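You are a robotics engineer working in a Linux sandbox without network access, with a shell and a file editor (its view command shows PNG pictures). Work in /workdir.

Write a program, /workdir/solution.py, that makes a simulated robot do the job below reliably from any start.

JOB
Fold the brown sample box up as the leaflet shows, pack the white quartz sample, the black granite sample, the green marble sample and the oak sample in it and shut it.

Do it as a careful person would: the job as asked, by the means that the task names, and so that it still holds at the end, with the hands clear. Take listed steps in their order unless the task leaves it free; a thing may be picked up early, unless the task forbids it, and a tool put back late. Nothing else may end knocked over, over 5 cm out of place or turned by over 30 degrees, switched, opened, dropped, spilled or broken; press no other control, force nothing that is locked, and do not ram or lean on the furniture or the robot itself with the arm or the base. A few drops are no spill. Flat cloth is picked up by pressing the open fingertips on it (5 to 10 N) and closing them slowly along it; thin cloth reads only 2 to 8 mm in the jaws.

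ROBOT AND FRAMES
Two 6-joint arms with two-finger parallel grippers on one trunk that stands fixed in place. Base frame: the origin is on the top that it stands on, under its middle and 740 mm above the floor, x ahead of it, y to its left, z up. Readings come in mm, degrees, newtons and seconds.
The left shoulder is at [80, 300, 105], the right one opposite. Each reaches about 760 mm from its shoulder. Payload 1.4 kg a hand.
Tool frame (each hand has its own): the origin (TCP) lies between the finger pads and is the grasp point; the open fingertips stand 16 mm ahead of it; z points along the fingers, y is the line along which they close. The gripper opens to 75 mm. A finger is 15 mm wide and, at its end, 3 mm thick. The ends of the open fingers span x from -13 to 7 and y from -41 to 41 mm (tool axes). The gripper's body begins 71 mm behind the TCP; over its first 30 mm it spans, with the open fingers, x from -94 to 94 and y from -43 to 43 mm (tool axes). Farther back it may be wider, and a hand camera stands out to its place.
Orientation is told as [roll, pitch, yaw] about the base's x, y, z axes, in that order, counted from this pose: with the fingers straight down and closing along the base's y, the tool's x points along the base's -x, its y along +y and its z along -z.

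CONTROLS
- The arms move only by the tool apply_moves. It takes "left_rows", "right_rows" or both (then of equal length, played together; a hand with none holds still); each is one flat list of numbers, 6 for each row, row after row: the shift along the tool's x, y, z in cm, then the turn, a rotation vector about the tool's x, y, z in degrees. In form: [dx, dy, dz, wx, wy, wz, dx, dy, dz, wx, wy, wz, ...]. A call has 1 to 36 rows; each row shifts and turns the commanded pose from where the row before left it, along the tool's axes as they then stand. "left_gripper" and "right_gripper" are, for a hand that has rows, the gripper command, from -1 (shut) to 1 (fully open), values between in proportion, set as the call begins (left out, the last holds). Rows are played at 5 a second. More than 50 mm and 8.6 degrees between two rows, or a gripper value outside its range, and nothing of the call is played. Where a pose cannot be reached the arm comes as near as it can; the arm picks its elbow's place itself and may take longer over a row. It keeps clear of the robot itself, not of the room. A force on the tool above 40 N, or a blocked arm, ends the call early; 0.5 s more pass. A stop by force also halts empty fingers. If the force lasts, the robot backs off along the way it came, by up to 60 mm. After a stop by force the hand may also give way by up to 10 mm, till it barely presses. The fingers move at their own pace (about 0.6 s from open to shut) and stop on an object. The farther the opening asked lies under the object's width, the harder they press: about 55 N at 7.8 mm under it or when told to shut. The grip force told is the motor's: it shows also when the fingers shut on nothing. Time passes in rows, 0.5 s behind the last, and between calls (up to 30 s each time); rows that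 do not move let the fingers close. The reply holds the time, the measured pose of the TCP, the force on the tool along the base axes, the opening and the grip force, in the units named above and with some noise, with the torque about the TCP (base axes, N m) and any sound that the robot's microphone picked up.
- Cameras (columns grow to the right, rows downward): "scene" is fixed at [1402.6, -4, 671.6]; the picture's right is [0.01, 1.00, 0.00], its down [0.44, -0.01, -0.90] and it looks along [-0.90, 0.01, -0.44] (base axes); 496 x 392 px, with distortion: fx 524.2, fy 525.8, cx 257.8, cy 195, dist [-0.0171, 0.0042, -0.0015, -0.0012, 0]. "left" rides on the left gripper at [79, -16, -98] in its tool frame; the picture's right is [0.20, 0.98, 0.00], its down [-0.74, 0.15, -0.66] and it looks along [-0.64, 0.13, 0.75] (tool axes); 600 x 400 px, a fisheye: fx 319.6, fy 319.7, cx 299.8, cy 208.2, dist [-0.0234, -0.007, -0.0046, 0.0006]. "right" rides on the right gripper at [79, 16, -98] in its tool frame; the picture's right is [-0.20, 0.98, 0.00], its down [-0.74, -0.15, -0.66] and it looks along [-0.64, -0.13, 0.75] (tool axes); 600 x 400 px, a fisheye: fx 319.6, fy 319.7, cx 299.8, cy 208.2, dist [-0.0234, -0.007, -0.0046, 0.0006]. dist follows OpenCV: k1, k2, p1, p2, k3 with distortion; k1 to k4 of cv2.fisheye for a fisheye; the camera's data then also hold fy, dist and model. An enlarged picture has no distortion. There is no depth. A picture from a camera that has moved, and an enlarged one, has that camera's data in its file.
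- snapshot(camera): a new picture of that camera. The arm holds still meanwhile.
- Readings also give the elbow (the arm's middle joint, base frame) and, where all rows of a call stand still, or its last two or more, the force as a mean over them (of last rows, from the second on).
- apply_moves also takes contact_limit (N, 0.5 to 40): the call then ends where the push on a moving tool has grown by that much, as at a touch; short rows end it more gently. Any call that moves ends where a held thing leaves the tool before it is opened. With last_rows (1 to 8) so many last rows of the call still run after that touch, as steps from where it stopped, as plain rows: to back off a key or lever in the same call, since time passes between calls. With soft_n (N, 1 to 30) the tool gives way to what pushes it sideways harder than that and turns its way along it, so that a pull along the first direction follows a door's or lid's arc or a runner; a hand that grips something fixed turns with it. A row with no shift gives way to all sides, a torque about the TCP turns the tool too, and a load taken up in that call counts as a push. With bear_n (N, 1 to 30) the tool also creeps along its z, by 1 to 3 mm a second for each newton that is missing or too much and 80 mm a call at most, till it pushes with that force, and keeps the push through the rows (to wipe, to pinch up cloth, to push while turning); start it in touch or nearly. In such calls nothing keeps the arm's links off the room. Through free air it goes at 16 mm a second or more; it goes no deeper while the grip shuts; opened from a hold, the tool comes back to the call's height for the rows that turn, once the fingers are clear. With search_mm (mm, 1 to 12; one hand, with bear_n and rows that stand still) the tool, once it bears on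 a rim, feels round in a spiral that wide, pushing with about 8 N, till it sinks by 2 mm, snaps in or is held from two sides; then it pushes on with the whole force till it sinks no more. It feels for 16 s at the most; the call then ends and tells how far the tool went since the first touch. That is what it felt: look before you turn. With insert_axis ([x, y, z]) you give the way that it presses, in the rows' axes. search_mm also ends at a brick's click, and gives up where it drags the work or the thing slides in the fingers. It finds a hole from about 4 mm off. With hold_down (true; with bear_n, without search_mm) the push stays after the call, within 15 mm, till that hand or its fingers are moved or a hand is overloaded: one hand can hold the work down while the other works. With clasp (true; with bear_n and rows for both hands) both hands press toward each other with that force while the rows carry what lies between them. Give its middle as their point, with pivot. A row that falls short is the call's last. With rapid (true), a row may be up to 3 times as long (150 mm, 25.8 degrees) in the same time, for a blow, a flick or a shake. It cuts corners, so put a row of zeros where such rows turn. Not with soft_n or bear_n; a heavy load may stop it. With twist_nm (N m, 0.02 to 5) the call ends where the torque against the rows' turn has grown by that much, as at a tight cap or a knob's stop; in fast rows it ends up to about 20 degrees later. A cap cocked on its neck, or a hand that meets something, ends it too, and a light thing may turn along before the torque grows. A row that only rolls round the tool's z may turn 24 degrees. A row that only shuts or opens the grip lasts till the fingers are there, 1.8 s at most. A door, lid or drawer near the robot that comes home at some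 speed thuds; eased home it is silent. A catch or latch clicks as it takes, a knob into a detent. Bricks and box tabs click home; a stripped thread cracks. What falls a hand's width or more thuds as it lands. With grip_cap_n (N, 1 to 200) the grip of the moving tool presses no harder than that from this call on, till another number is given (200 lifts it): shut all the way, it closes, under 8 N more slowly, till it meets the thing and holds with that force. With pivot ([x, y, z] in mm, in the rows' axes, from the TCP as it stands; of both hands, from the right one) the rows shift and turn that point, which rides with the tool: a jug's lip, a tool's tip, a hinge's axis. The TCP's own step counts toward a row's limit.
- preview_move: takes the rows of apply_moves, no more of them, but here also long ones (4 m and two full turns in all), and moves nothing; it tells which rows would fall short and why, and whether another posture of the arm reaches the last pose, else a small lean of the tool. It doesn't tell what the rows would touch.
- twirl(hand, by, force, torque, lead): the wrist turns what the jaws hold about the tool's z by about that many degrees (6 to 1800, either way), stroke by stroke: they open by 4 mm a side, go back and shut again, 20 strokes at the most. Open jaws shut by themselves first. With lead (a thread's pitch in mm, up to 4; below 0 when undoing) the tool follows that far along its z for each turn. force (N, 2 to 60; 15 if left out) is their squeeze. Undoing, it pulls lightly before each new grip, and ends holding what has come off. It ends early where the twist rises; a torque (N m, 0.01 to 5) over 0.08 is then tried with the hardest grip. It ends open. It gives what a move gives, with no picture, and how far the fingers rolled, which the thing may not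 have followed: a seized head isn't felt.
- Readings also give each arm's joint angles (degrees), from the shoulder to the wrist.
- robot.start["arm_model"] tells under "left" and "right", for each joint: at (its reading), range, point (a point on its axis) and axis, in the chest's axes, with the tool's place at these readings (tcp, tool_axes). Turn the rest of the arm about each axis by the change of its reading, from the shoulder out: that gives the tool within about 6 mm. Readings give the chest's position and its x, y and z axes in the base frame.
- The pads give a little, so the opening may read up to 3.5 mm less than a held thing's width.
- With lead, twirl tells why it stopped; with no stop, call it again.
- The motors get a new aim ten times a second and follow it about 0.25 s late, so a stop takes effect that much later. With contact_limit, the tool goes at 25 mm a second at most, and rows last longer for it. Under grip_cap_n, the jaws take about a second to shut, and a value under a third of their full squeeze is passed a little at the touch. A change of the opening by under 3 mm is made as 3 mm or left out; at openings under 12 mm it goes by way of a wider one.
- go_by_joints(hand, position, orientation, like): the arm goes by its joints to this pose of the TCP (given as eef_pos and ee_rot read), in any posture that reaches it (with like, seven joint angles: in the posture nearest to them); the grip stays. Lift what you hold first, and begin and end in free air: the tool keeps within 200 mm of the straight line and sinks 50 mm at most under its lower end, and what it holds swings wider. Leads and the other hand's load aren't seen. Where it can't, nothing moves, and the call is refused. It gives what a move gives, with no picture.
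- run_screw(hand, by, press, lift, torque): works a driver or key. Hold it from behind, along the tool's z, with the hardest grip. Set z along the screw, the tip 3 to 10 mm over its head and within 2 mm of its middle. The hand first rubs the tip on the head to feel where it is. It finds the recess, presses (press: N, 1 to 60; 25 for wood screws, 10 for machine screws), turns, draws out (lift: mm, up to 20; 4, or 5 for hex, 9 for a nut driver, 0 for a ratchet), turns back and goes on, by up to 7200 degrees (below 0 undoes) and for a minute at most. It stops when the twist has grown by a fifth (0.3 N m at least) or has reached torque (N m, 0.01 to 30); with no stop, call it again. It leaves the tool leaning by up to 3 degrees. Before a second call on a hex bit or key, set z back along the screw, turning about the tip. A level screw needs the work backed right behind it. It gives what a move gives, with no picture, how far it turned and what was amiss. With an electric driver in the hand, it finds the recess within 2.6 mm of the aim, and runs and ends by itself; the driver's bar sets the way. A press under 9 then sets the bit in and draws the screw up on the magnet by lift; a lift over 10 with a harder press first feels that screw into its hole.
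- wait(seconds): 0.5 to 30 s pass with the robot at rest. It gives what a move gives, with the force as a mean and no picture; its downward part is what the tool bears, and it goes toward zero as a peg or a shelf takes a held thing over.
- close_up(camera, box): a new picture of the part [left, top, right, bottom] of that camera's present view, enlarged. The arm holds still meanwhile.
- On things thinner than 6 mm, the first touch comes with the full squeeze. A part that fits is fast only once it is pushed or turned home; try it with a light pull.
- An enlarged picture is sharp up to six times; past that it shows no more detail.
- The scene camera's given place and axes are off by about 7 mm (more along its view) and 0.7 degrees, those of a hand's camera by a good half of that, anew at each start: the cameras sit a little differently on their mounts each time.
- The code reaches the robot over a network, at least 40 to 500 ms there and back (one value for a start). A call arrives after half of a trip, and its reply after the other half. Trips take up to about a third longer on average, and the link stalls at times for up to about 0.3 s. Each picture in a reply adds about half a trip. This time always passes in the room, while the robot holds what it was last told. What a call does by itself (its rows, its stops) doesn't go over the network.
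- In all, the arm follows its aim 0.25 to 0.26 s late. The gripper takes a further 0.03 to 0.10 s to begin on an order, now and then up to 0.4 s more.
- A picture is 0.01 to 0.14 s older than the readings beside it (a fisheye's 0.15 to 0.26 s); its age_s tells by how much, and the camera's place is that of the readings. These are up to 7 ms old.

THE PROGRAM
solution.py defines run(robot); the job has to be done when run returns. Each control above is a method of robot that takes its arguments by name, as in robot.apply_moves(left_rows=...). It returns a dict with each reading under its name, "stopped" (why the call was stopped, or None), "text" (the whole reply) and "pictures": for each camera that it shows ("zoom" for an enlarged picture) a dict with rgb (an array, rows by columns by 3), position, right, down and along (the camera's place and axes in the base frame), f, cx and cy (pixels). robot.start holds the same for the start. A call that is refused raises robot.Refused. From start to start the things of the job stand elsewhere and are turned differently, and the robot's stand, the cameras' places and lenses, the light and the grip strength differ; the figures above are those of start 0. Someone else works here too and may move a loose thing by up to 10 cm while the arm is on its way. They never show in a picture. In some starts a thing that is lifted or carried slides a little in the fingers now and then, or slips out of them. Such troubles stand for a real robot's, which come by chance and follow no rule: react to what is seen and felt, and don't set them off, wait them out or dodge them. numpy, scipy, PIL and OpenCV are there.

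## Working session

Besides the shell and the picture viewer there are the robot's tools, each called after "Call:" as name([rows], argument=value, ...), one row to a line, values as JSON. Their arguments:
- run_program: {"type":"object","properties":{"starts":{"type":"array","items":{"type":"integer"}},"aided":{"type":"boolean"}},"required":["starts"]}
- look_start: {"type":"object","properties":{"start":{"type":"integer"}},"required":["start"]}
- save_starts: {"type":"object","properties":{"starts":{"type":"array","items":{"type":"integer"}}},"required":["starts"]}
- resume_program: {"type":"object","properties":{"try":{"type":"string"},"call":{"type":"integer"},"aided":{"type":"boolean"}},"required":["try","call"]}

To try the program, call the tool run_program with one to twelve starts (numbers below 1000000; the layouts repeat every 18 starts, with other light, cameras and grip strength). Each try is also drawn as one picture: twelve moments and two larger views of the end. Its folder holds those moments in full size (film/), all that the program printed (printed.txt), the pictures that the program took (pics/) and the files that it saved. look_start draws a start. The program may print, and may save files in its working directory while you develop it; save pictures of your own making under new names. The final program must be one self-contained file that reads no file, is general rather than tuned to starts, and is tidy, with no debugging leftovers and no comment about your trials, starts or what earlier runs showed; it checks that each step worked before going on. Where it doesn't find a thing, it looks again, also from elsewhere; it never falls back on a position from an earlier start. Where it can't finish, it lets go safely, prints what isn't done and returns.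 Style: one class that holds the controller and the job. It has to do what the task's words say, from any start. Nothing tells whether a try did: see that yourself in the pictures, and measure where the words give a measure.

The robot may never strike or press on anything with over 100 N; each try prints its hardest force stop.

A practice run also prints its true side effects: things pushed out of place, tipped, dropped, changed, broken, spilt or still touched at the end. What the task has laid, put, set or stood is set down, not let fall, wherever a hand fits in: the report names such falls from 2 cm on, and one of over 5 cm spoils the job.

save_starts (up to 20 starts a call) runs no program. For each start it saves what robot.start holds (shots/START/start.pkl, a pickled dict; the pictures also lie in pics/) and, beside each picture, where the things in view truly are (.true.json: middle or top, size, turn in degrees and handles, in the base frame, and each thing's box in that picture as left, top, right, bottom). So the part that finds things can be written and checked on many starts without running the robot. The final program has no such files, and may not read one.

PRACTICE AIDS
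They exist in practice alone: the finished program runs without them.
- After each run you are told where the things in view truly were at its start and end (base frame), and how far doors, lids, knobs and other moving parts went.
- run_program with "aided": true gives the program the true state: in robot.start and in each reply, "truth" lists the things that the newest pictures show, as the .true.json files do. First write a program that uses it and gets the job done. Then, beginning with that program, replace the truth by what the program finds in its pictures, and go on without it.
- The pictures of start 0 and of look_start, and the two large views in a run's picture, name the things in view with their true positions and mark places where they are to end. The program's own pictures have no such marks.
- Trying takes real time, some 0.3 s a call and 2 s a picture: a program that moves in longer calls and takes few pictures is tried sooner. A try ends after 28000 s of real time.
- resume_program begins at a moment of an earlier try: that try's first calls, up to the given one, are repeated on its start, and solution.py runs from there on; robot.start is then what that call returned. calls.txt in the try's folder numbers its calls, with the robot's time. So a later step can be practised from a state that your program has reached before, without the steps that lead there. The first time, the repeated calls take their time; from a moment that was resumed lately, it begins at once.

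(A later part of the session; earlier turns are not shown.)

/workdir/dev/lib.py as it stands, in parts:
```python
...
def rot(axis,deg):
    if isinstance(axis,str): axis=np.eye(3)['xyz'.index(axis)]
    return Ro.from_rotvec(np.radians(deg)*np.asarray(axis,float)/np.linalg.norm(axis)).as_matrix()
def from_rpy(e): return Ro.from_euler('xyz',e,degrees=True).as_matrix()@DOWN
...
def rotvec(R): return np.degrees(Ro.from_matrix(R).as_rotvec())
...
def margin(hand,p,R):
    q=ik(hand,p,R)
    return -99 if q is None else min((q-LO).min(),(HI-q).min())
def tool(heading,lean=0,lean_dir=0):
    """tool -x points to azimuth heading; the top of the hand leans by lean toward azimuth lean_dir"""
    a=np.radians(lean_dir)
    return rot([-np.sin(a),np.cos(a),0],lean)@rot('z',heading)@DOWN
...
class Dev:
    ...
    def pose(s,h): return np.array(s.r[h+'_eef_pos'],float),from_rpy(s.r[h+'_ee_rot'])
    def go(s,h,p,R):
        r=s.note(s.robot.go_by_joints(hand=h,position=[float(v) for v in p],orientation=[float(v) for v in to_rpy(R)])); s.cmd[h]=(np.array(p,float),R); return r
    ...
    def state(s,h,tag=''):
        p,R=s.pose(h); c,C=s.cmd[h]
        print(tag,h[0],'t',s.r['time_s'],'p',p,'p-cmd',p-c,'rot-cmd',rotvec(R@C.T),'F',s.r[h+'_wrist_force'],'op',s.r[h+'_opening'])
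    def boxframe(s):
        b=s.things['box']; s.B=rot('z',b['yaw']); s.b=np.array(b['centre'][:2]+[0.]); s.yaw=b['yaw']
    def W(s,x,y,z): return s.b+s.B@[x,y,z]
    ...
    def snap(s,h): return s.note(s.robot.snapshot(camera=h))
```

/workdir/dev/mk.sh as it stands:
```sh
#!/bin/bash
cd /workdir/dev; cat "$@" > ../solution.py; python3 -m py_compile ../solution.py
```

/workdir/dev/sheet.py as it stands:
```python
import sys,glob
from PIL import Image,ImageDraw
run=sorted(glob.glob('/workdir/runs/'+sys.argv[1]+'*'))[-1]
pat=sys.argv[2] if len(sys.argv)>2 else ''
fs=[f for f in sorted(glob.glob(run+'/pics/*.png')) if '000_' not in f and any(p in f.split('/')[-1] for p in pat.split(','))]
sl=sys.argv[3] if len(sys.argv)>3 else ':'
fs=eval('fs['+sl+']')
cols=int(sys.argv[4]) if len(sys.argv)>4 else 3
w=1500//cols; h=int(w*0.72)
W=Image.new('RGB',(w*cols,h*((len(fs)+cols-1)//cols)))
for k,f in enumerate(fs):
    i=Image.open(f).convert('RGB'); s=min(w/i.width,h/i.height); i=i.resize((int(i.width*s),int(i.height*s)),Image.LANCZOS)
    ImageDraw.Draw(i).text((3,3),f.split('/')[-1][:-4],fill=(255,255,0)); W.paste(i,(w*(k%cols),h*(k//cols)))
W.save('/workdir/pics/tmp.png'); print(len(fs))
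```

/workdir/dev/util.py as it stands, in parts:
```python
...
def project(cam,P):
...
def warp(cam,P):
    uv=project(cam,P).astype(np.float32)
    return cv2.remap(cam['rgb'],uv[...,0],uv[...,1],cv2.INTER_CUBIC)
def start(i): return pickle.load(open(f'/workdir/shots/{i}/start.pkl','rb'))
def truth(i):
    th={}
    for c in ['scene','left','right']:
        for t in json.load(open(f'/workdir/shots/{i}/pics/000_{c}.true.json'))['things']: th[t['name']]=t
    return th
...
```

View /workdir/pics/tmp.png

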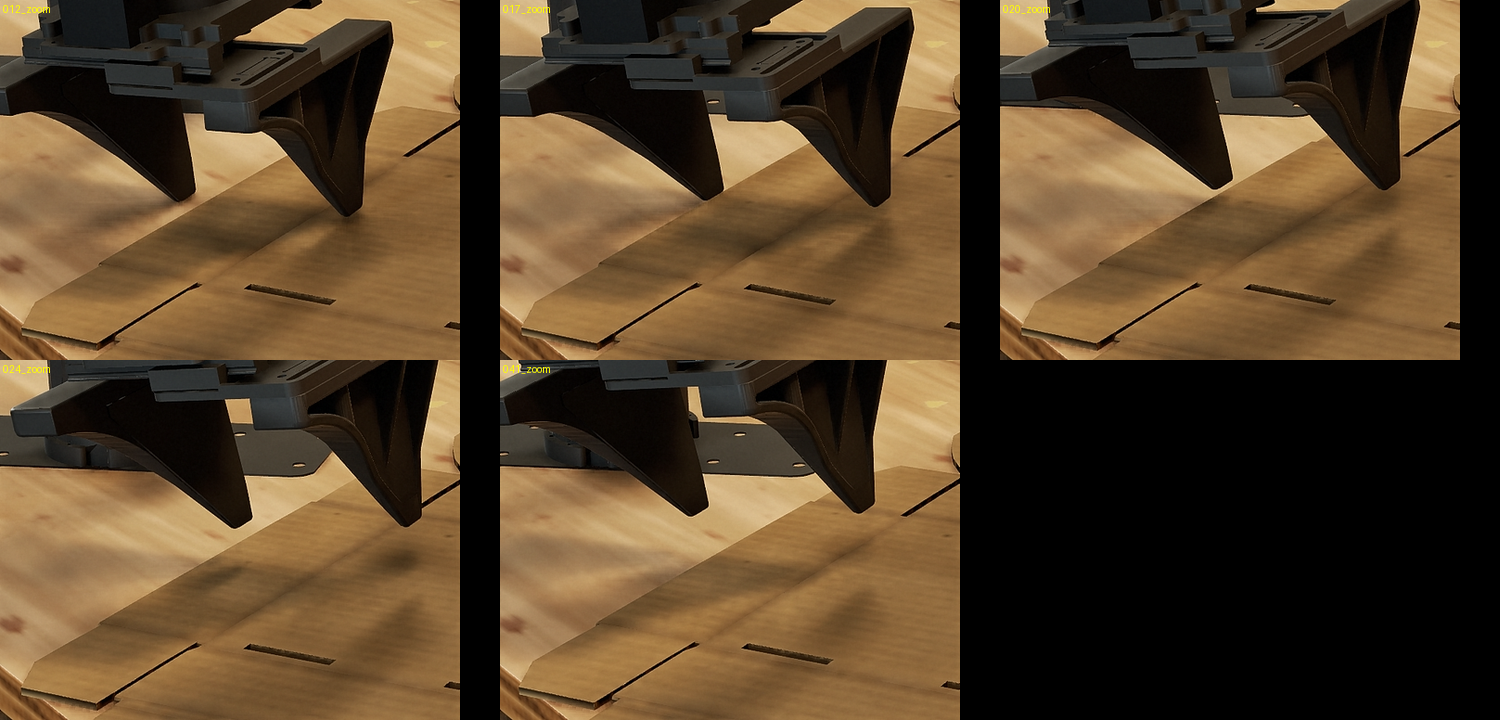

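```bash
cd /workdir; cat > dev/e3.py <<'E'
def run(robot):
    d=Dev(robot); d.boxframe()
    L,Rr='left','right'
    d.go(Rr,[330,-300,120],tool(0)); d.go(L,[330,300,120],tool(0))
    # camera straight down: roll +-90 and tilt
    rec=[]
    def shot(h):
        r=d.snap(h); c=dict(r['pictures'][h]); rec.append((h,c,d.pose(h),d.cmd[h],d.r[h+'_joint angles']))
    def aim(h,P,height):
        best=None
        for hd in range(-180,180,10):
          for lean in (40,30,20):
            R=tool(hd,lean,hd); al=R@[-.64,.13 if h==L else -.13,.75]
            c=P-al*height/-al[2]; p=c-R@[79,-16 if h==L else 16,-98]
            m=min(margin(h,p,R),15)+lean/4-np.linalg.norm(rotvec(R@d.cmd[h][1].T))/20
            if best is None or m>best[0]: best=(m,p,R)
        d.go(h,best[1],best[2]); d.state(h); shot(h)
    for y in (-110,0,110,220):
        aim(Rr,d.W(0,y,0),210)
    for x in (-90,90):
      for y in (-120,100,230):
        aim(Rr,d.W(x,y,0),190)
    d.go(Rr,[330,-300,150],tool(0))
    pickle.dump((rec,d.b,d.yaw),open('rec.pkl','wb'))
E
dev/mk.sh lib.py e3.py
```

```text
(no output)
```

Call:
run_program(starts=[14], aided=true)

```text
start 14: the program ran to its end; ended at 19 s after 23 calls; force stops 0; side effects: none; picture: runs/007_start14/film.png
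truly, at the start (base frame, mm): brown sample box middle [303.0, -185.0, 2.0], turned 10.0 degrees; white quartz sample middle [422.0, 214.0, 14.0], turned -1.0 degrees; brown sample box inside top [302.0, -183.0, 3.0], turned 10.0 degrees; black granite sample middle [507.0, 122.0, 14.0], turned -1.0 degrees; green marble sample middle [502.0, 218.0, 14.0], turned 7.0 degrees; oak sample middle [427.0, 118.0, 14.0], turned 0.0 degrees; brown sample box right front ear middle [419.0, -268.0, 2.0], turned to -0.0 degrees (shut 90.0, open 0.0); brown sample box wall top middle [325.0, -311.0, 2.0], turned to -0.0 degrees (shut 90.0, open 0.0); brown sample box front wall middle [320.0, -284.0, 2.0], turned to -0.0 degrees (shut 90.0, open 0.0); brown sample box inner wall middle [329.0, -338.0, 2.0], turned to -0.0 degrees (shut 90.0, open 0.0); blue sample tray middle [465.0, 168.0, 6.0], turned 3.0 degrees; brown sample box right side middle [402.0, -167.0, 2.0], turned to -0.0 degrees (shut 90.0, open 0.0); brown sample box left front ear middle [221.0, -303.0, 2.0], turned to -0.0 degrees (shut 90.0, open 0.0); brown sample box left side middle [203.0, -202.0, 2.0], turned to -0.0 degrees (shut 90.0, open 0.0); brown sample box right back ear middle [384.0, -69.0, 2.0], turned to 0.0 degrees (shut 90.0, open 0.0); brown sample box lid flap middle [253.0, 98.0, 2.0], turned to 0.0 degrees (shut 90.0, open 0.0)
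truly, at the end (base frame, mm): brown sample box middle [303.0, -185.0, 2.0], turned 10.0 degrees; white quartz sample middle [422.0, 214.0, 14.0], turned -1.0 degrees; brown sample box inside top [302.0, -183.0, 3.0], turned 10.0 degrees; black granite sample middle [507.0, 122.0, 14.0], turned -1.0 degrees; green marble sample middle [502.0, 218.0, 14.0], turned 7.0 degrees; oak sample middle [427.0, 118.0, 14.0], turned 0.0 degrees; brown sample box wall top middle [325.0, -311.0, 2.0], turned to -0.0 degrees (shut 90.0, open 0.0); brown sample box front wall middle [320.0, -284.0, 2.0], turned to -0.0 degrees (shut 90.0, open 0.0); brown sample box inner wall middle [329.0, -338.0, 2.0], turned to -0.0 degrees (shut 90.0, open 0.0); brown sample box right front ear middle [419.0, -268.0, 2.0], turned to -0.0 degrees (shut 90.0, open 0.0); brown sample box left front ear middle [221.0, -303.0, 2.0], turned to -0.0 degrees (shut 90.0, open 0.0); brown sample box right side middle [402.0, -167.0, 2.0], turned to -0.0 degrees (shut 90.0, open 0.0); brown sample box left side middle [203.0, -202.0, 2.0], turned to -0.0 degrees (shut 90.0, open 0.0); blue sample tray middle [465.0, 168.0, 6.0], turned 3.0 degrees; brown sample box lid flap middle [253.0, 98.0, 2.0], turned to 0.0 degrees (shut 90.0, open 0.0); red t-shirt middle [184.0, 496.0, 34.0], its own corners (two of the hem, then the upper outer ends) [[221.0, 501.0, 1.0], [173.0, 468.0, 1.0], [140.0, 406.0, 1.0], [189.0, 562.0, 1.0]], the middle of its top edge [157.0, 474.0, 60.0], 17% lying open
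truly, parts that move: brown sample box right front ear turns from 90 (shut) to 0 (open) degrees: -0 at the start, -0 to -0 on the way, -0 at the end; brown sample box wall top turns from 90 (shut) to 0 (open) degrees: -0 at the start, -0 to -0 on the way, -0 at the end; brown sample box front wall turns from 90 (shut) to 0 (open) degrees: -0 at the start, -0 to -0 on the way, -0 at the end; brown sample box inner wall turns from 90 (shut) to 0 (open) degrees: -0 at the start, -0 to -0 on the way, -0 at the end; brown sample box right side turns from 90 (shut) to 0 (open) degrees: -0 at the start, -0 to -0 on the way, -0 at the end; brown sample box left front ear turns from 90 (shut) to 0 (open) degrees: -0 at the start, -0 to -0 on the way, -0 at the end; brown sample box left side turns from 90 (shut) to 0 (open) degrees: -0 at the start, -0 to -0 on the way, -0 at the end; brown sample box right back ear turns from 90 (shut) to 0 (open) degrees: 0 at the start, 0 to 0 on the way, 0 at the end
 r t 3.3 p [ 335.2 -289.2   85.1] p-cmd [ 1.4 -0.1  1. ] rot-cmd [-0.3 -0.3 -0.2] F [2.9, -2.6, 0.2] op 74.9
 r t 4.7 p [ 316.1 -180.9   83.8] p-cmd [ 1.4 -0.1 -0.3] rot-cmd [-0.2 -0.5 -0.1] F [4.3, -2.1, -0.3] op 74.9
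 r t 6.1 p [294.5 -70.   85. ] p-cmd [-0.2  0.5  0.9] rot-cmd [ 0.3 -0.3 -0.2] F [3.5, -0.7, 0.2] op 74.9
 r t 7.5 p [272.   40.5  85.1] p-cmd [-0.8 -0.7  1. ] rot-cmd [-0.  0.  0.] F [-1.7, -0.8, 1.4] op 74.9
 r t 9.4 p [ 245.2 -315.    63.8] p-cmd [ 0.9 -0.2 -0.3] rot-cmd [-0.1 -0.2 -0. ] F [0.9, 0.6, -1.0] op 74.9
 r t 11.3 p [204.6 -95.4  63.7] p-cmd [ 0.5 -0.2 -0.4] rot-cmd [-0.1 -0.   0.1] F [3.2, -1.3, -0.1] op 74.9
 r t 12.7 p [177.5  34.   64.8] p-cmd [-1.3 -0.8  0.7] rot-cmd [ 0.2  0.1 -0.1] F [2.1, -0.4, 1.4] op 74.9
 r t 14.6 p [ 421.3 -284.7   63.9] p-cmd [-0.2 -1.2 -0.2] rot-cmd [ 0.   0.1 -0.4] F [-3.6, 1.3, -0.4] op 74.9
 r t 16.1 p [382.9 -64.6  62.7] p-cmd [ 0.4  0.7 -1.4] rot-cmd [0.2 0.1 0.1] F [4.5, 0.4, -0.9] op 74.9
 r t 17.5 p [356.6  65.1  65.7] p-cmd [-0.9 -0.1  1.6] rot-cmd [-0.1 -0.1  0.1] F [-5.6, -2.3, -0.5] op 74.9
```

```bash
cd /workdir; ls runs/007*; cat runs/007*/printed.txt | cut -c1-220; python3 dev/sheet.py 007 "" 0:9
```

```text
calls.txt
film
film.png
pics
printed.txt
rec.pkl
solution.py
 r t 3.3 p [ 335.2 -289.2   85.1] p-cmd [ 1.4 -0.1  1. ] rot-cmd [-0.3 -0.3 -0.2] F [2.9, -2.6, 0.2] op 74.9
 r t 4.7 p [ 316.1 -180.9   83.8] p-cmd [ 1.4 -0.1 -0.3] rot-cmd [-0.2 -0.5 -0.1] F [4.3, -2.1, -0.3] op 74.9
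 r t 6.1 p [294.5 -70.   85. ] p-cmd [-0.2  0.5  0.9] rot-cmd [ 0.3 -0.3 -0.2] F [3.5, -0.7, 0.2] op 74.9
 r t 7.5 p [272.   40.5  85.1] p-cmd [-0.8 -0.7  1. ] rot-cmd [-0.  0.  0.] F [-1.7, -0.8, 1.4] op 74.9
 r t 9.4 p [ 245.2 -315.    63.8] p-cmd [ 0.9 -0.2 -0.3] rot-cmd [-0.1 -0.2 -0. ] F [0.9, 0.6, -1.0] op 74.9
 r t 11.3 p [204.6 -95.4  63.7] p-cmd [ 0.5 -0.2 -0.4] rot-cmd [-0.1 -0.   0.1] F [3.2, -1.3, -0.1] op 74.9
 r t 12.7 p [177.5  34.   64.8] p-cmd [-1.3 -0.8  0.7] rot-cmd [ 0.2  0.1 -0.1] F [2.1, -0.4, 1.4] op 74.9
 r t 14.6 p [ 421.3 -284.7   63.9] p-cmd [-0.2 -1.2 -0.2] rot-cmd [ 0.   0.1 -0.4] F [-3.6, 1.3, -0.4] op 74.9
 r t 16.1 p [382.9 -64.6  62.7] p-cmd [ 0.4  0.7 -1.4] rot-cmd [0.2 0.1 0.1] F [4.5, 0.4, -0.9] op 74.9
 r t 17.5 p [356.6  65.1  65.7] p-cmd [-0.9 -0.1  1.6] rot-cmd [-0.1 -0.1  0.1] F [-5.6, -2.3, -0.5] op 74.9
9
```

View /workdir/pics/tmp.png

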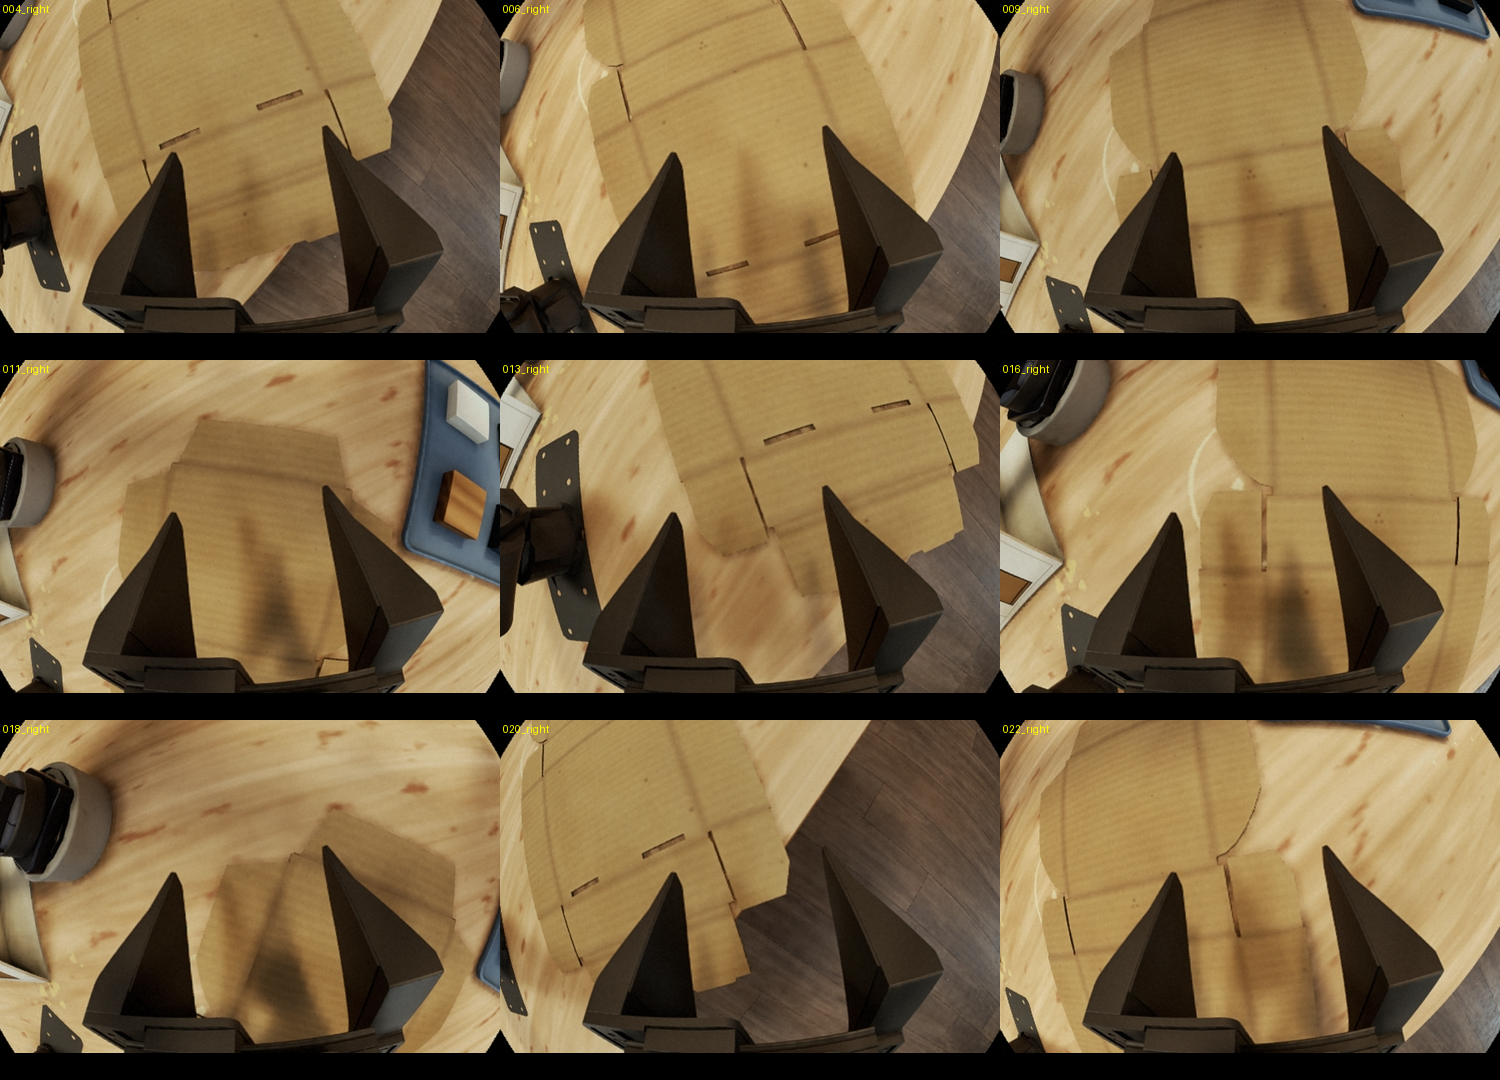

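```bash
cd /workdir/dev; cat > mosaic.py <<'E'
from util import *
from lib import rot
from PIL import Image
from scipy.optimize import least_squares
from scipy.spatial.transform import Rotation as Ro
from scipy import ndimage as ni
rec,b,yaw=pickle.load(open('/workdir/runs/007_start14/rec.pkl','rb'))
B=rot('z',yaw)
def moved(cam,x):
    c=dict(cam); R=Ro.from_rotvec(np.radians(x[3:6])).as_matrix()
    piv=cam['position']+cam['along']*200
    c['position']=piv+R@(cam['position']-piv)+x[:3]
    for k in('right','down','along'): c[k]=R@cam[k]
    return c
lines=[((-76.5,-70),(-76.5,70)),((76.5,-70),(76.5,70)),((-70,-76.5),(70,-76.5)),((-70,76.5),(70,76.5)),((-70,124.5),(70,124.5)),((-70,-127.8),(70,-127.8)),((-70.7,135),(-70.7,260)),((70.7,135),(70.7,260)),((-60,267.5),(60,267.5))]
P=[];N=[]
for a,c in lines:
    a=np.array(a,float);c=np.array(c,float);d=(c-a)/np.linalg.norm(c-a)
    for t in np.linspace(0,1,12): P.append(a+(c-a)*t);N.append([-d[1],d[0]])
P=np.array(P);N=np.array(N);T=np.stack([N[:,1],-N[:,0]],1)
W=lambda q:np.concatenate([q,0*q[...,:1]+3],-1)@B.T+b
def fit(cam):
    g=np.log(cam['rgb'].astype(np.float32).mean(-1)+5); fing=cv2.dilate((cam['rgb'].mean(-1)<65).astype(np.uint8),np.ones((7,7)))
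    x=np.zeros(6)
    for rng in (16,10,6,4,3,3):
        c=moved(cam,x); s=np.arange(-rng-8,rng+8.1,.5)
        Q=P[:,None,None]+N[:,None,None]*s[None,:,None,None]+T[:,None,None]*np.linspace(-5,5,7)[None,None,:,None]
        uv=project(c,W(Q)); ok=(uv[...,0]>0)&(uv[...,0]<599)&(uv[...,1]>0)&(uv[...,1]<399)
        v=ni.map_coordinates(g,[uv[...,1],uv[...,0]],order=1).mean(-1); f=ni.map_coordinates(fing,[uv[...,1],uv[...,0]],order=0)
        ok=ok.all((1,2))&(f.sum((1,2))==0)
        r=ni.gaussian_filter1d(v,4,axis=1,order=2)[:,16:-16]; k=r.argmax(1); o=s[16:-16][k]
        tgt=project(c,W(P+N*o[:,None])); t2=project(c,W(P+N*o[:,None]+T))-tgt; n=np.stack([-t2[:,1],t2[:,0]],1); n/=np.linalg.norm(n,axis=1)[:,None]+1e-9
        res=lambda x:np.r_[((project(moved(cam,x),W(P))-tgt)*n).sum(1)[ok],x[:3]/10,x[3:]/3]
        x=least_squares(res,x,loss='soft_l1').x
    return moved(cam,x),x,ok.sum(),np.median(abs(res(x))),fing
s=1/3
X,Y=np.meshgrid(np.arange(-140,140,s),np.arange(-200,325,s),indexing='ij')
acc=0;ws=1e-9
for h,cam,pose,cmd,q in rec:
    c,x,n,e,fing=fit(cam); print(x.round(1),n,round(e,2))
    Q=W(np.stack([X,Y],-1)); im=warp(c,Q).astype(float)
    m=warp(dict(c,rgb=cv2.GaussianBlur(cv2.erode(np.pad(1-fing[1:-1,1:-1],1),np.ones((9,9))).astype(np.float32),(0,0),4)),Q).clip(0,1)
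    w=m**4*(200/np.linalg.norm(Q-c['position'],axis=-1))**14*(n>25)
    acc=acc+im*w[...,None]; ws=ws+w
im=(acc/ws[...,None]); im=((im-[110,80,30])*2.2).clip(0,255).astype(np.uint8)
Image.fromarray(im).save('/workdir/pics/mosaic_raw.png')
for g in range(-200,340,20):
    for gx in range(-140,140,20):
        cv2.circle(im,(int((g+200)*3),int((gx+140)*3)),2 if g%100 or gx%100 else 4,(0,0,255),-1)
Image.fromarray(im).save('/workdir/pics/tmp.png')
E
python3 mosaic.py
```

```text
[ -0.1  -0.1 -20.9  -1.4   9.5  -1.6] 28 0.44
[ 0.6 -2.3 -6.8 -1.2 -2.3 -1.4] 35 0.23
[-0.4  0.2 -8.4 -1.2 -1.7 -1.6] 37 0.54
[ -1.3   1.8 -10.9  -0.8  -3.5  -1.3] 17 0.28
[ -0.8   1.5 -29.    2.   -4.6  -0.6] 18 0.29
[ 2.  -0.3 -7.9 -1.2 -0.8 -1. ] 35 0.23
[ 1.2 -0.3 -5.6 -3.3 -0.4 -0.8] 13 0.27
[ -1.5   2.4 -19.1   4.7   0.3  -1.2] 38 0.89
[ 0.1  1.4 -4.7 -1.  -2.8 -0.7] 40 0.36
[ 0.1  0.9 -6.3 -0.8 -3.2 -1.1] 33 0.08
```

View /workdir/pics/tmp.png

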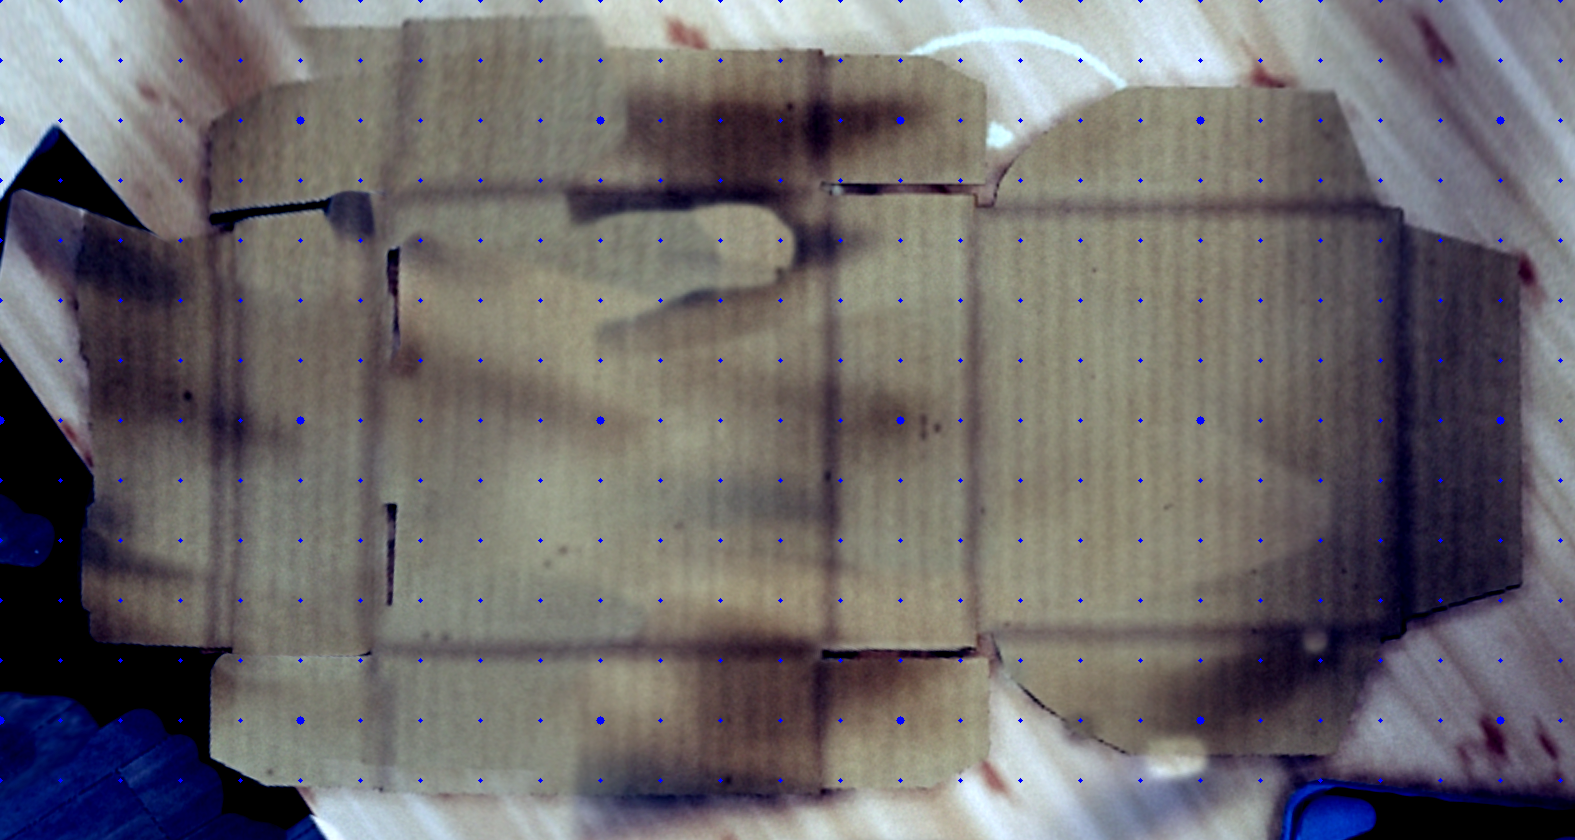

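```bash
cd /workdir/dev; cat > dims.py <<'E'
from util import *
import collections
D=collections.defaultdict(list)
for i in range(18):
    th=truth(i); b=th['brown sample box']; 
    a=np.radians(b['yaw']); R=np.array([[np.cos(a),-np.sin(a)],[np.sin(a),np.cos(a)]])
    for n,t in th.items():
        if 'moves' in t or 'inside' in n:
            for k in ('pivot','centre','handles','top'):
                if k in t:
                    p=np.array(t[k]).ravel()[:2]; q=(p-b['centre'][:2])@R
                    nn=n.replace('brown sample box ','')
                    if 'left' in nn: q[0]*=-1
                    D[(nn.replace('left ','').replace('right ',''),k)].append(q)
for k in sorted(D): print(k,len(D[k]),np.mean(D[k],0).round(1),np.std(D[k],0).round(1))
E
python3 dims.py
```

```text
('back ear', 'centre') 21 [100.4 100.2] [0.6 0.8]
('back ear', 'handles') 21 [ 94.1 120.8] [2.7 0.6]
('back ear', 'pivot') 21 [101.2  73.2] [0.5 0.7]
('back wall', 'centre') 8 [  0.4 100.9] [0.5 0.4]
('back wall', 'pivot') 8 [ 0.4 76.7] [0.4 0.4]
('front ear', 'centre') 28 [ 100.5 -102.2] [0.7 0.6]
('front ear', 'handles') 28 [  93. -125.] [2.8 0.5]
('front ear', 'pivot') 28 [101.3 -73. ] [0.6 0.7]
('front wall', 'centre') 15 [  -0.  -100.5] [0.8 0.4]
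('front wall', 'pivot') 15 [  0.1 -76.4] [0.6 0.4]
('inner wall', 'centre') 14 [-1.00e-01 -1.55e+02] [0.9 0.4]
('inner wall', 'handles') 14 [-1.000e-01 -1.705e+02] [1.  0.3]
('inner wall', 'pivot') 14 [  -0.  -131.2] [0.8 0.5]
('inside', 'top') 17 [-0.1  1.9] [0.4 0.4]
('lid', 'centre') 4 [  0.2 196.4] [0.9 0.3]
('lid', 'pivot') 4 [  0.  124.7] [0.4 0.4]
('lid flap', 'centre') 5 [1.000e-01 2.871e+02] [1.3 0.3]
('lid flap', 'handles') 5 [2.000e-01 2.996e+02] [1.2 0.4]
('lid flap', 'pivot') 5 [-1.000e-01  2.678e+02] [1.3 0.4]
('lid wing', 'centre') 16 [ 90.2 199.6] [0.9 0.5]
('lid wing', 'handles') 16 [103.9 210.4] [1.  0.6]
('lid wing', 'pivot') 16 [ 71.9 196.6] [1.  0.6]
('side', 'centre') 27 [100.7   0.3] [0.5 0.6]
('side', 'pivot') 27 [76.6  0.2] [0.4 0.6]
('wall top', 'centre') 14 [-1.00e-01 -1.28e+02] [0.8 0.5]
('wall top', 'pivot') 14 [-1.000e-01 -1.245e+02] [0.8 0.3]
```

```bash
cd /workdir/dev
cat > vis.py <<'E'
from scipy.optimize import least_squares
from scipy import ndimage as ni
def project(cam,P):
    d=np.asarray(P,float)-np.asarray(cam['position'])
    x=d@np.asarray(cam['right']); y=d@np.asarray(cam['down']); z=d@np.asarray(cam['along'])
    f=cam['f']; fy=cam.get('fy',f); m=cam.get('model')
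    if m=='fisheye':
        r=np.hypot(x,y)+1e-9; t=np.arctan2(r,z); k=cam['dist']; t2=t*t
        td=t*(1+t2*(k[0]+t2*(k[1]+t2*(k[2]+t2*k[3])))); a=x/r*td; b=y/r*td; bad=t>1.1
    else:
        zz=np.maximum(z,1e-3); a=x/zz; b=y/zz; bad=(z<=1)|(a*a+b*b>2)
        if m=='radial':
            k=cam['dist']; r2=a*a+b*b; s=1+r2*(k[0]+r2*(k[1]+r2*k[4]))
            a,b=a*s+2*k[2]*a*b+k[3]*(r2+2*a*a), b*s+k[2]*(r2+2*b*b)+2*k[3]*a*b
    return np.stack([np.where(bad,-1e4,cam['cx']+f*a),np.where(bad,-1e4,cam['cy']+fy*b)],-1)
def moved(cam,x,piv):
    c=dict(cam); R=Ro.from_rotvec(np.radians(x[3:6])).as_matrix()
    c['position']=piv+R@(cam['position']-piv)+x[:3]
    for k in('right','down','along'): c[k]=R@cam[k]
    return c
HALF_OUT=[[(0,-174.5),(27,-174.5)],[(29,-177.5),(60,-177.5)],[(62,-174.5),(73.5,-174.5),(73.5,-133)],[(79,-129.3),(113,-129.3),(122.5,-110),(122.5,-75)],[(124.3,-72),(124.3,72)],[(122.5,75),(122.5,110),(113,129.3),(80,129.3)],
 [(84,134),(101,152),(111,176),(111,245),(72,259)],[(66,269),(55,307),(0,307)]]
HALF_CREASE=[[(76.5,-70),(76.5,70)],[(0,76.5),(72,76.5)],[(80,73.2),(120,73.2)],[(80,-73.2),(120,-73.2)],[(0,124.5),(68,124.5)],[(71.8,137),(71.8,255)],[(0,267.7),(64,267.7)],[(0,-76.5),(24,-76.5)],
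 [(76.8,78),(76.8,122)],[(76.8,-78),(76.8,-122)],[(30,-70),(59,-70)],[(0,-124.5),(72,-124.5)],[(0,-131.2),(72,-131.2)]]
def flat_points(step=9):
    P=[];T=[];K=[];I=[];n=0
    for kind,ls in ((0,HALF_OUT),(1,HALF_CREASE)):
        for l in ls:
            for a,c in zip(l,l[1:]):
                a=np.array(a,float);c=np.array(c,float);L=np.linalg.norm(c-a);m=max(1,round(L/step))
                for sx in (1,-1):
                    for t in (np.arange(m)+.5)/m:
                        P.append([*((a+(c-a)*t)*[sx,1]),3]); T.append([*((c-a)/L*[sx,1]),0]); K.append(kind); I.append(n)
                n+=1
    return np.array(P),np.array(T),np.array(K),np.array(I)
def responses(cam):
    """oriented edge and dark-line strength, 12 directions"""
    rgb=cam['rgb'].astype(np.float32); lg=np.log(rgb+12)
    ch=np.stack([lg.mean(-1),2.5*(lg[...,0]-lg[...,2])/2,4*(lg[...,1]-(lg[...,0]*.7+lg[...,2]*.3))],-1).astype(np.float32)
    E=[];Rg=[]
    y,x=np.mgrid[-9:10,-9:10]
    for a in np.arange(12)*np.pi/12:
        n=x*np.cos(a)+y*np.sin(a); t=-x*np.sin(a)+y*np.cos(a)
        k1=n*np.exp(-n*n/2/1.1**2-t*t/2/3.5**2); k1/=abs(k1).sum()/2
        g=np.exp(-n*n/2/1.8**2-t*t/2/3.5**2); k2=(n*n/1.8**2-1)*g; k2-=g*k2.sum()/g.sum(); k2/=abs(k2).sum()/2
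        E.append(np.linalg.norm(cv2.filter2D(ch,-1,k1.astype(np.float32)),axis=-1)); Rg.append(cv2.filter2D(ch[...,0],-1,k2.astype(np.float32)))
    v=rgb.max(-1); dark=(v<0.42*np.percentile(v,75)).astype(np.uint8)
    dark=cv2.dilate(cv2.morphologyEx(dark,cv2.MORPH_OPEN,np.ones((8,8))),np.ones((13,13)))
    return np.array([E,np.maximum(Rg,0)]),dark
def fit_pose(cam,P,T,K,piv,sig=(6,3),coarse=True,resp=None):
    F,dark=resp or responses(cam); H,Wd=dark.shape
    S=F/(F+np.array([.09,.035],np.float32)[:,None,None,None]); S=S*S
    def look(x):
        c=moved(cam,x,piv); uv=project(c,P); t=project(c,P+T)-uv; n=np.stack([-t[:,1],t[:,0]],1); n/=np.linalg.norm(n,axis=1)[:,None]+1e-9
        return uv,n,np.round(np.arctan2(n[:,1],n[:,0])/np.pi*12).astype(int)%12
    def inside(uv): return (uv[...,0]>3)&(uv[...,0]<Wd-4)&(uv[...,1]>3)&(uv[...,1]<H-4)
    def idx(uv): return np.round(uv[...,1]).astype(int).clip(0,H-1),np.round(uv[...,0]).astype(int).clip(0,Wd-1)
    sg=np.repeat(sig,3).astype(float)
    def refine(x,ranges):
        for rng in ranges:
            uv,n,o=look(x); s=np.arange(-rng,rng+.1,.5); q=uv[:,None]+n[:,None]*s[None,:,None]
            v,u=idx(q); ok=inside(q).all(1)&(dark[idx(uv)]==0)
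            r=ni.map_coordinates(S.reshape(24,H,Wd),[np.broadcast_to((K*12+o)[:,None],v.shape),q[...,1],q[...,0]],order=1)*(1-dark[v,u])
            k=(r*np.exp(-.5*(s/rng/1.2)**2)).argmax(1); w=r[np.arange(len(k)),k]*ok*(k>0)*(k<len(s)-1); tgt=uv+n*s[k][:,None]
            m=w>.06
            if m.sum()<6: return x,0,0
            Pm,tm,nm,wm=P[m],tgt[m],n[m],np.sqrt(w[m])
            for it in range(4):
                e=lambda x:((project(moved(cam,x,piv),Pm)-tm)*nm).sum(1).clip(-50,50)
                e0=e(x); J=np.stack([(e(x+.01*d)-e0)/.01 for d in np.eye(6)],1)
                ww=wm**2/(1+(e0/max(1,rng/4))**2)**1.5
                x=x-np.linalg.solve((J.T*ww)@J+np.diag(1/sg**2),(J.T*ww)@e0+x/sg**2)
        good=(w[m]*np.exp(-.5*(e(x)/1.0)**2)).sum()
        return x,good-.5*((x/sg)**2).sum(),good/max(1,ok.sum())
    starts=[np.zeros(6)]
    if coarse:
        rs=np.random.RandomState(0); X=rs.randn(6000,6)*sg*1.1
        uv,n,o=look(np.zeros(6)); ok=inside(uv); J=np.stack([(look(d*.1)[0]-uv)/.1 for d in np.eye(6)],-1)[ok]
        Sb=np.array([[cv2.GaussianBlur(cv2.dilate(a,np.ones((5,5))),(0,0),2) for a in b] for b in S]); Sb=(Sb-Sb.mean(1,keepdims=True)*.7)*(1-dark)
        q=uv[ok]+np.einsum('pij,nj->npi',J,X); v,u=idx(q); sc=(Sb[K[ok],o[ok],v,u]*inside(q)).sum(1)
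        starts+=list(X[np.argsort(-sc)[:8]])
    out=max((refine(x,(10,6,4)) for x in starts),key=lambda r:r[1])
    return refine(out[0],(4,3,3))
def overlay(cam,P,K=None,sc=1):
    im=cv2.resize(cam['rgb'],None,fx=sc,fy=sc,interpolation=cv2.INTER_CUBIC)
    for i,(u,v) in enumerate(project(cam,P)):
        if u>0: cv2.circle(im,(int(((u+.5)*sc-.5)*8),int(((v+.5)*sc-.5)*8)),8,(0,0,255) if K is None or K[i]==0 else (255,0,0),-1,shift=3)
    return im
E
cat > t_fit.py <<'E'
exec(open('lib.py').read()); exec(open('vis.py').read())
from util import warp
from PIL import Image
rec,b,yaw=pickle.load(open('/workdir/runs/007_start14/rec.pkl','rb'))
B=rot('z',yaw); P,T,K,I=flat_points(); Pw=P@B.T+b; Tw=T@B.T
s=1/3
X,Y=np.meshgrid(np.arange(-140,140,s),np.arange(-200,325,s),indexing='ij')
acc=0;ws=1e-9
for h,cam,pose,cmd,q in rec:
    t=time.time(); x,sc,fr=fit_pose(cam,Pw,Tw,K,pose[0]); print(x.round(1),round(sc),round(fr,2),round(time.time()-t,1))
    c=moved(cam,x,pose[0]); fing=responses(cam)[1]
    Q=np.stack([X,Y,0*X+3],-1)@B.T+b; im=warp(c,Q).astype(float)
    m=warp(dict(c,rgb=cv2.GaussianBlur(cv2.erode(np.pad(1-(cam['rgb'].mean(-1)<45)[1:-1,1:-1].astype(np.uint8),1),np.ones((19,19))).astype(np.float32),(0,0),4)),Q).clip(0,1)
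    w=m**6*(200/np.linalg.norm(Q-c['position'],axis=-1))**10
    acc=acc+im*w[...,None]; ws=ws+w
im=(acc/ws[...,None]); im=((im-[90,60,10])*2).clip(0,255).astype(np.uint8)
for p,k in zip(P,K): cv2.circle(im,(round((p[1]+200)*3),round((p[0]+140)*3)),1,(0,0,255) if k==0 else (255,0,0),-1)
Image.fromarray(im).save('/workdir/pics/tmp.png')
E
python3 t_fit.py
```

```text
[ -2.8  -1.9 -10.7  -1.2  -1.1  -0.9] 44 0.33 0.8
[-1.   0.3 -7.5 -1.5 -1.6 -0.9] 57 0.4 0.6
[-1.1  2.2 -6.8 -1.5 -1.5 -1.1] 40 0.38 0.6
[-2.   2.2 -9.8 -0.4 -1.6 -1.1] 27 0.37 0.6
[ 0.4 -1.3 -9.  -2.2  0.9 -0.1] 33 0.28 0.6
[-0.1  1.4 -8.1 -1.1 -1.4 -1.2] 57 0.37 0.6
[-0.1  1.9 -8.7 -0.8 -1.1 -1.1] 24 0.3 0.6
[ -3.6  -2.1 -10.9  -1.1  -1.   -1.4] 61 0.39 0.7
[-2.4  2.5 -6.9 -1.1 -1.8 -0.8] 66 0.41 0.6
[-2.7  2.5 -9.6 -1.  -1.8 -0.9] 53 0.41 0.6
```

View /workdir/pics/tmp.png

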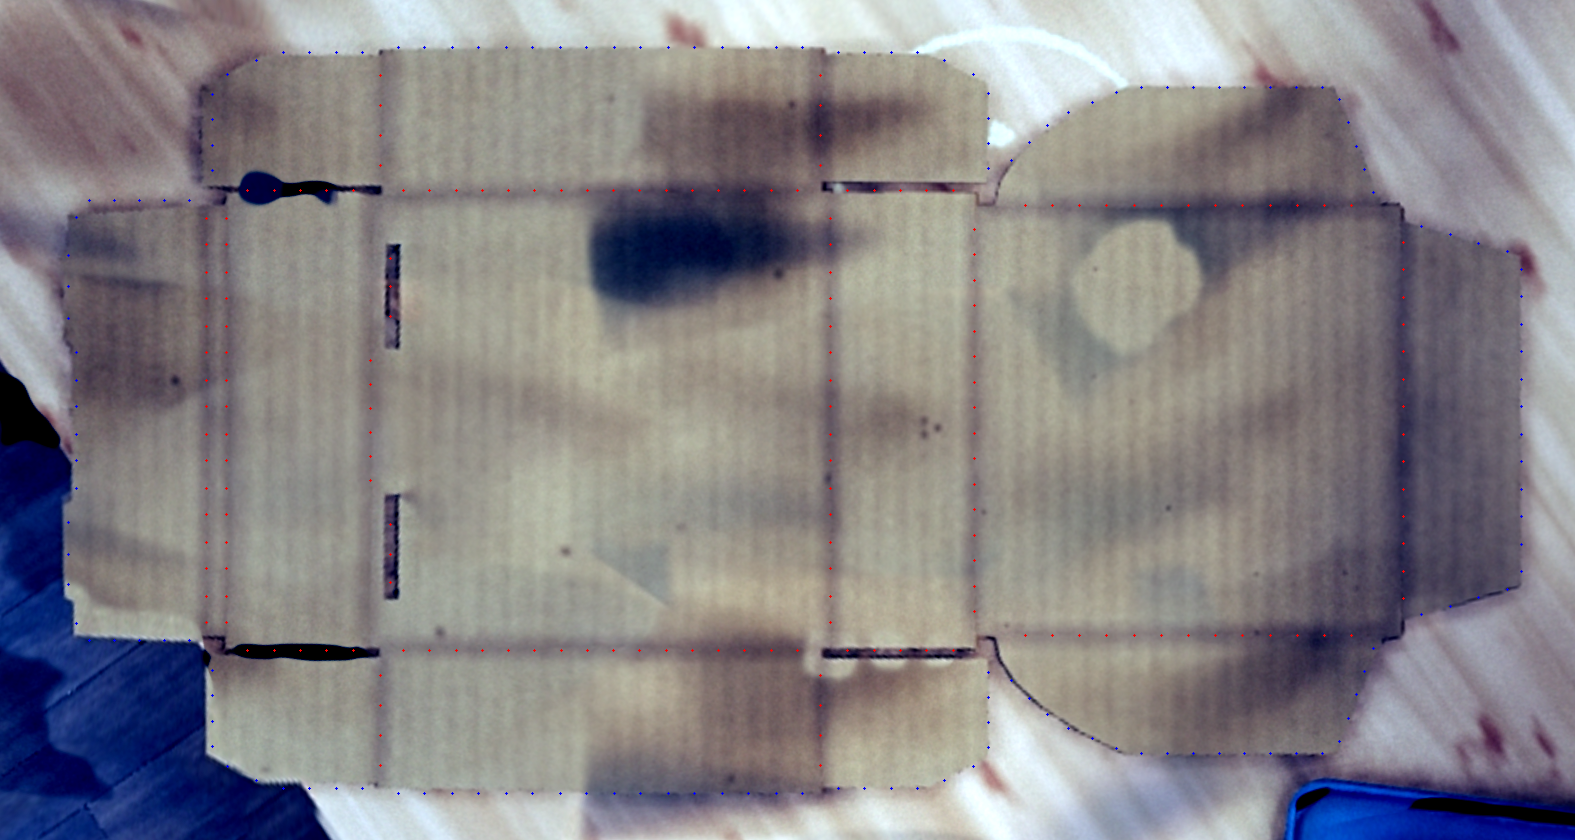

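```bash
cd /workdir/dev; python3 - <<'E'
s=open('vis.py').read()
s=s.replace("[(0,-174.5),(27,-174.5)],[(29,-177.5),(60,-177.5)],[(62,-174.5),(73.5,-174.5),(73.5,-133)],[(79,-129.3),(113,-129.3),(122.5,-110),(122.5,-75)]","[(0,-175.5),(23,-175.5)],[(26,-178.7),(58,-178.7)],[(61,-175.5),(71.7,-175.5),(71.7,-133)],[(79,-131.7),(111,-131.7),(122.3,-113),(122.3,-75)]")
s=s.replace("[(76.8,78),(76.8,122)],[(76.8,-78),(76.8,-122)],[(30,-70),(59,-70)]","[(77.3,78),(77.3,122)],[(77.1,-78),(77.1,-122)],[(26,-69.3),(58,-69.3)]").replace("[(0,-76.5),(24,-76.5)]","[(0,-76.5),(22,-76.5)]")
open('vis.py','w').write(s)
E
cat > t_tip.py <<'E'
exec(open('lib.py').read()); exec(open('vis.py').read())
from util import start,warp
from PIL import Image
rows=[]
for h in ('left','right'):
  for sy in (-1,1):
    row=[]
    for i in range(18):
        s=start(i); cam=s['pictures'][h]; p=np.array(s[h+'_eef_pos']); R=from_rpy(s[h+'_ee_rot'])
        if i<3 and sy>0: print(h,(cam['position']-p)@R,cam['along']@R*100,cam['right']@R*100,cam['f'],cam['cx'],cam['cy'])
        Z,Y=np.meshgrid(np.arange(30,-25,-.25),np.arange(-12,12,.25)+sy*39,indexing='ij')
        im=warp(cam,np.stack([0*Y+5,Y,Z],-1)@R.T+p); im=(255*(im/255)**.6).astype(np.uint8)
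        im[56,::3]=[255,0,0]; im[::3,48]=[255,0,0]
        row.append(im)
    rows.append(np.hstack(row))
Image.fromarray(np.vstack(rows)).save('/workdir/pics/tmp.png')
E
python3 t_tip.py
```

```text
left [ 79.3 -15.7 -98.6] [-64.4  13.3  75.4] [20.3 97.9  0.1] 319.6 299.8 208.2
left [ 79.7 -16.7 -98.9] [-64.4  13.4  75.3] [20.4 97.9  0. ] 319.6 299.8 208.2
left [ 77.8 -16.1 -98.8] [-64.3  13.3  75.4] [20.4 97.9  0.1] 319.6 299.8 208.2
right [ 77.6  16.4 -97.8] [-64.3 -13.3  75.4] [-20.3  97.9   0. ] 319.6 299.8 208.2
right [ 79.2  17.2 -96.7] [-64.3 -13.2  75.5] [-20.3  97.9  -0.1] 319.6 299.8 208.2
right [ 78.9  15.8 -97.7] [-64.4 -13.4  75.3] [-20.3  97.9   0.1] 319.6 299.8 208.2
```

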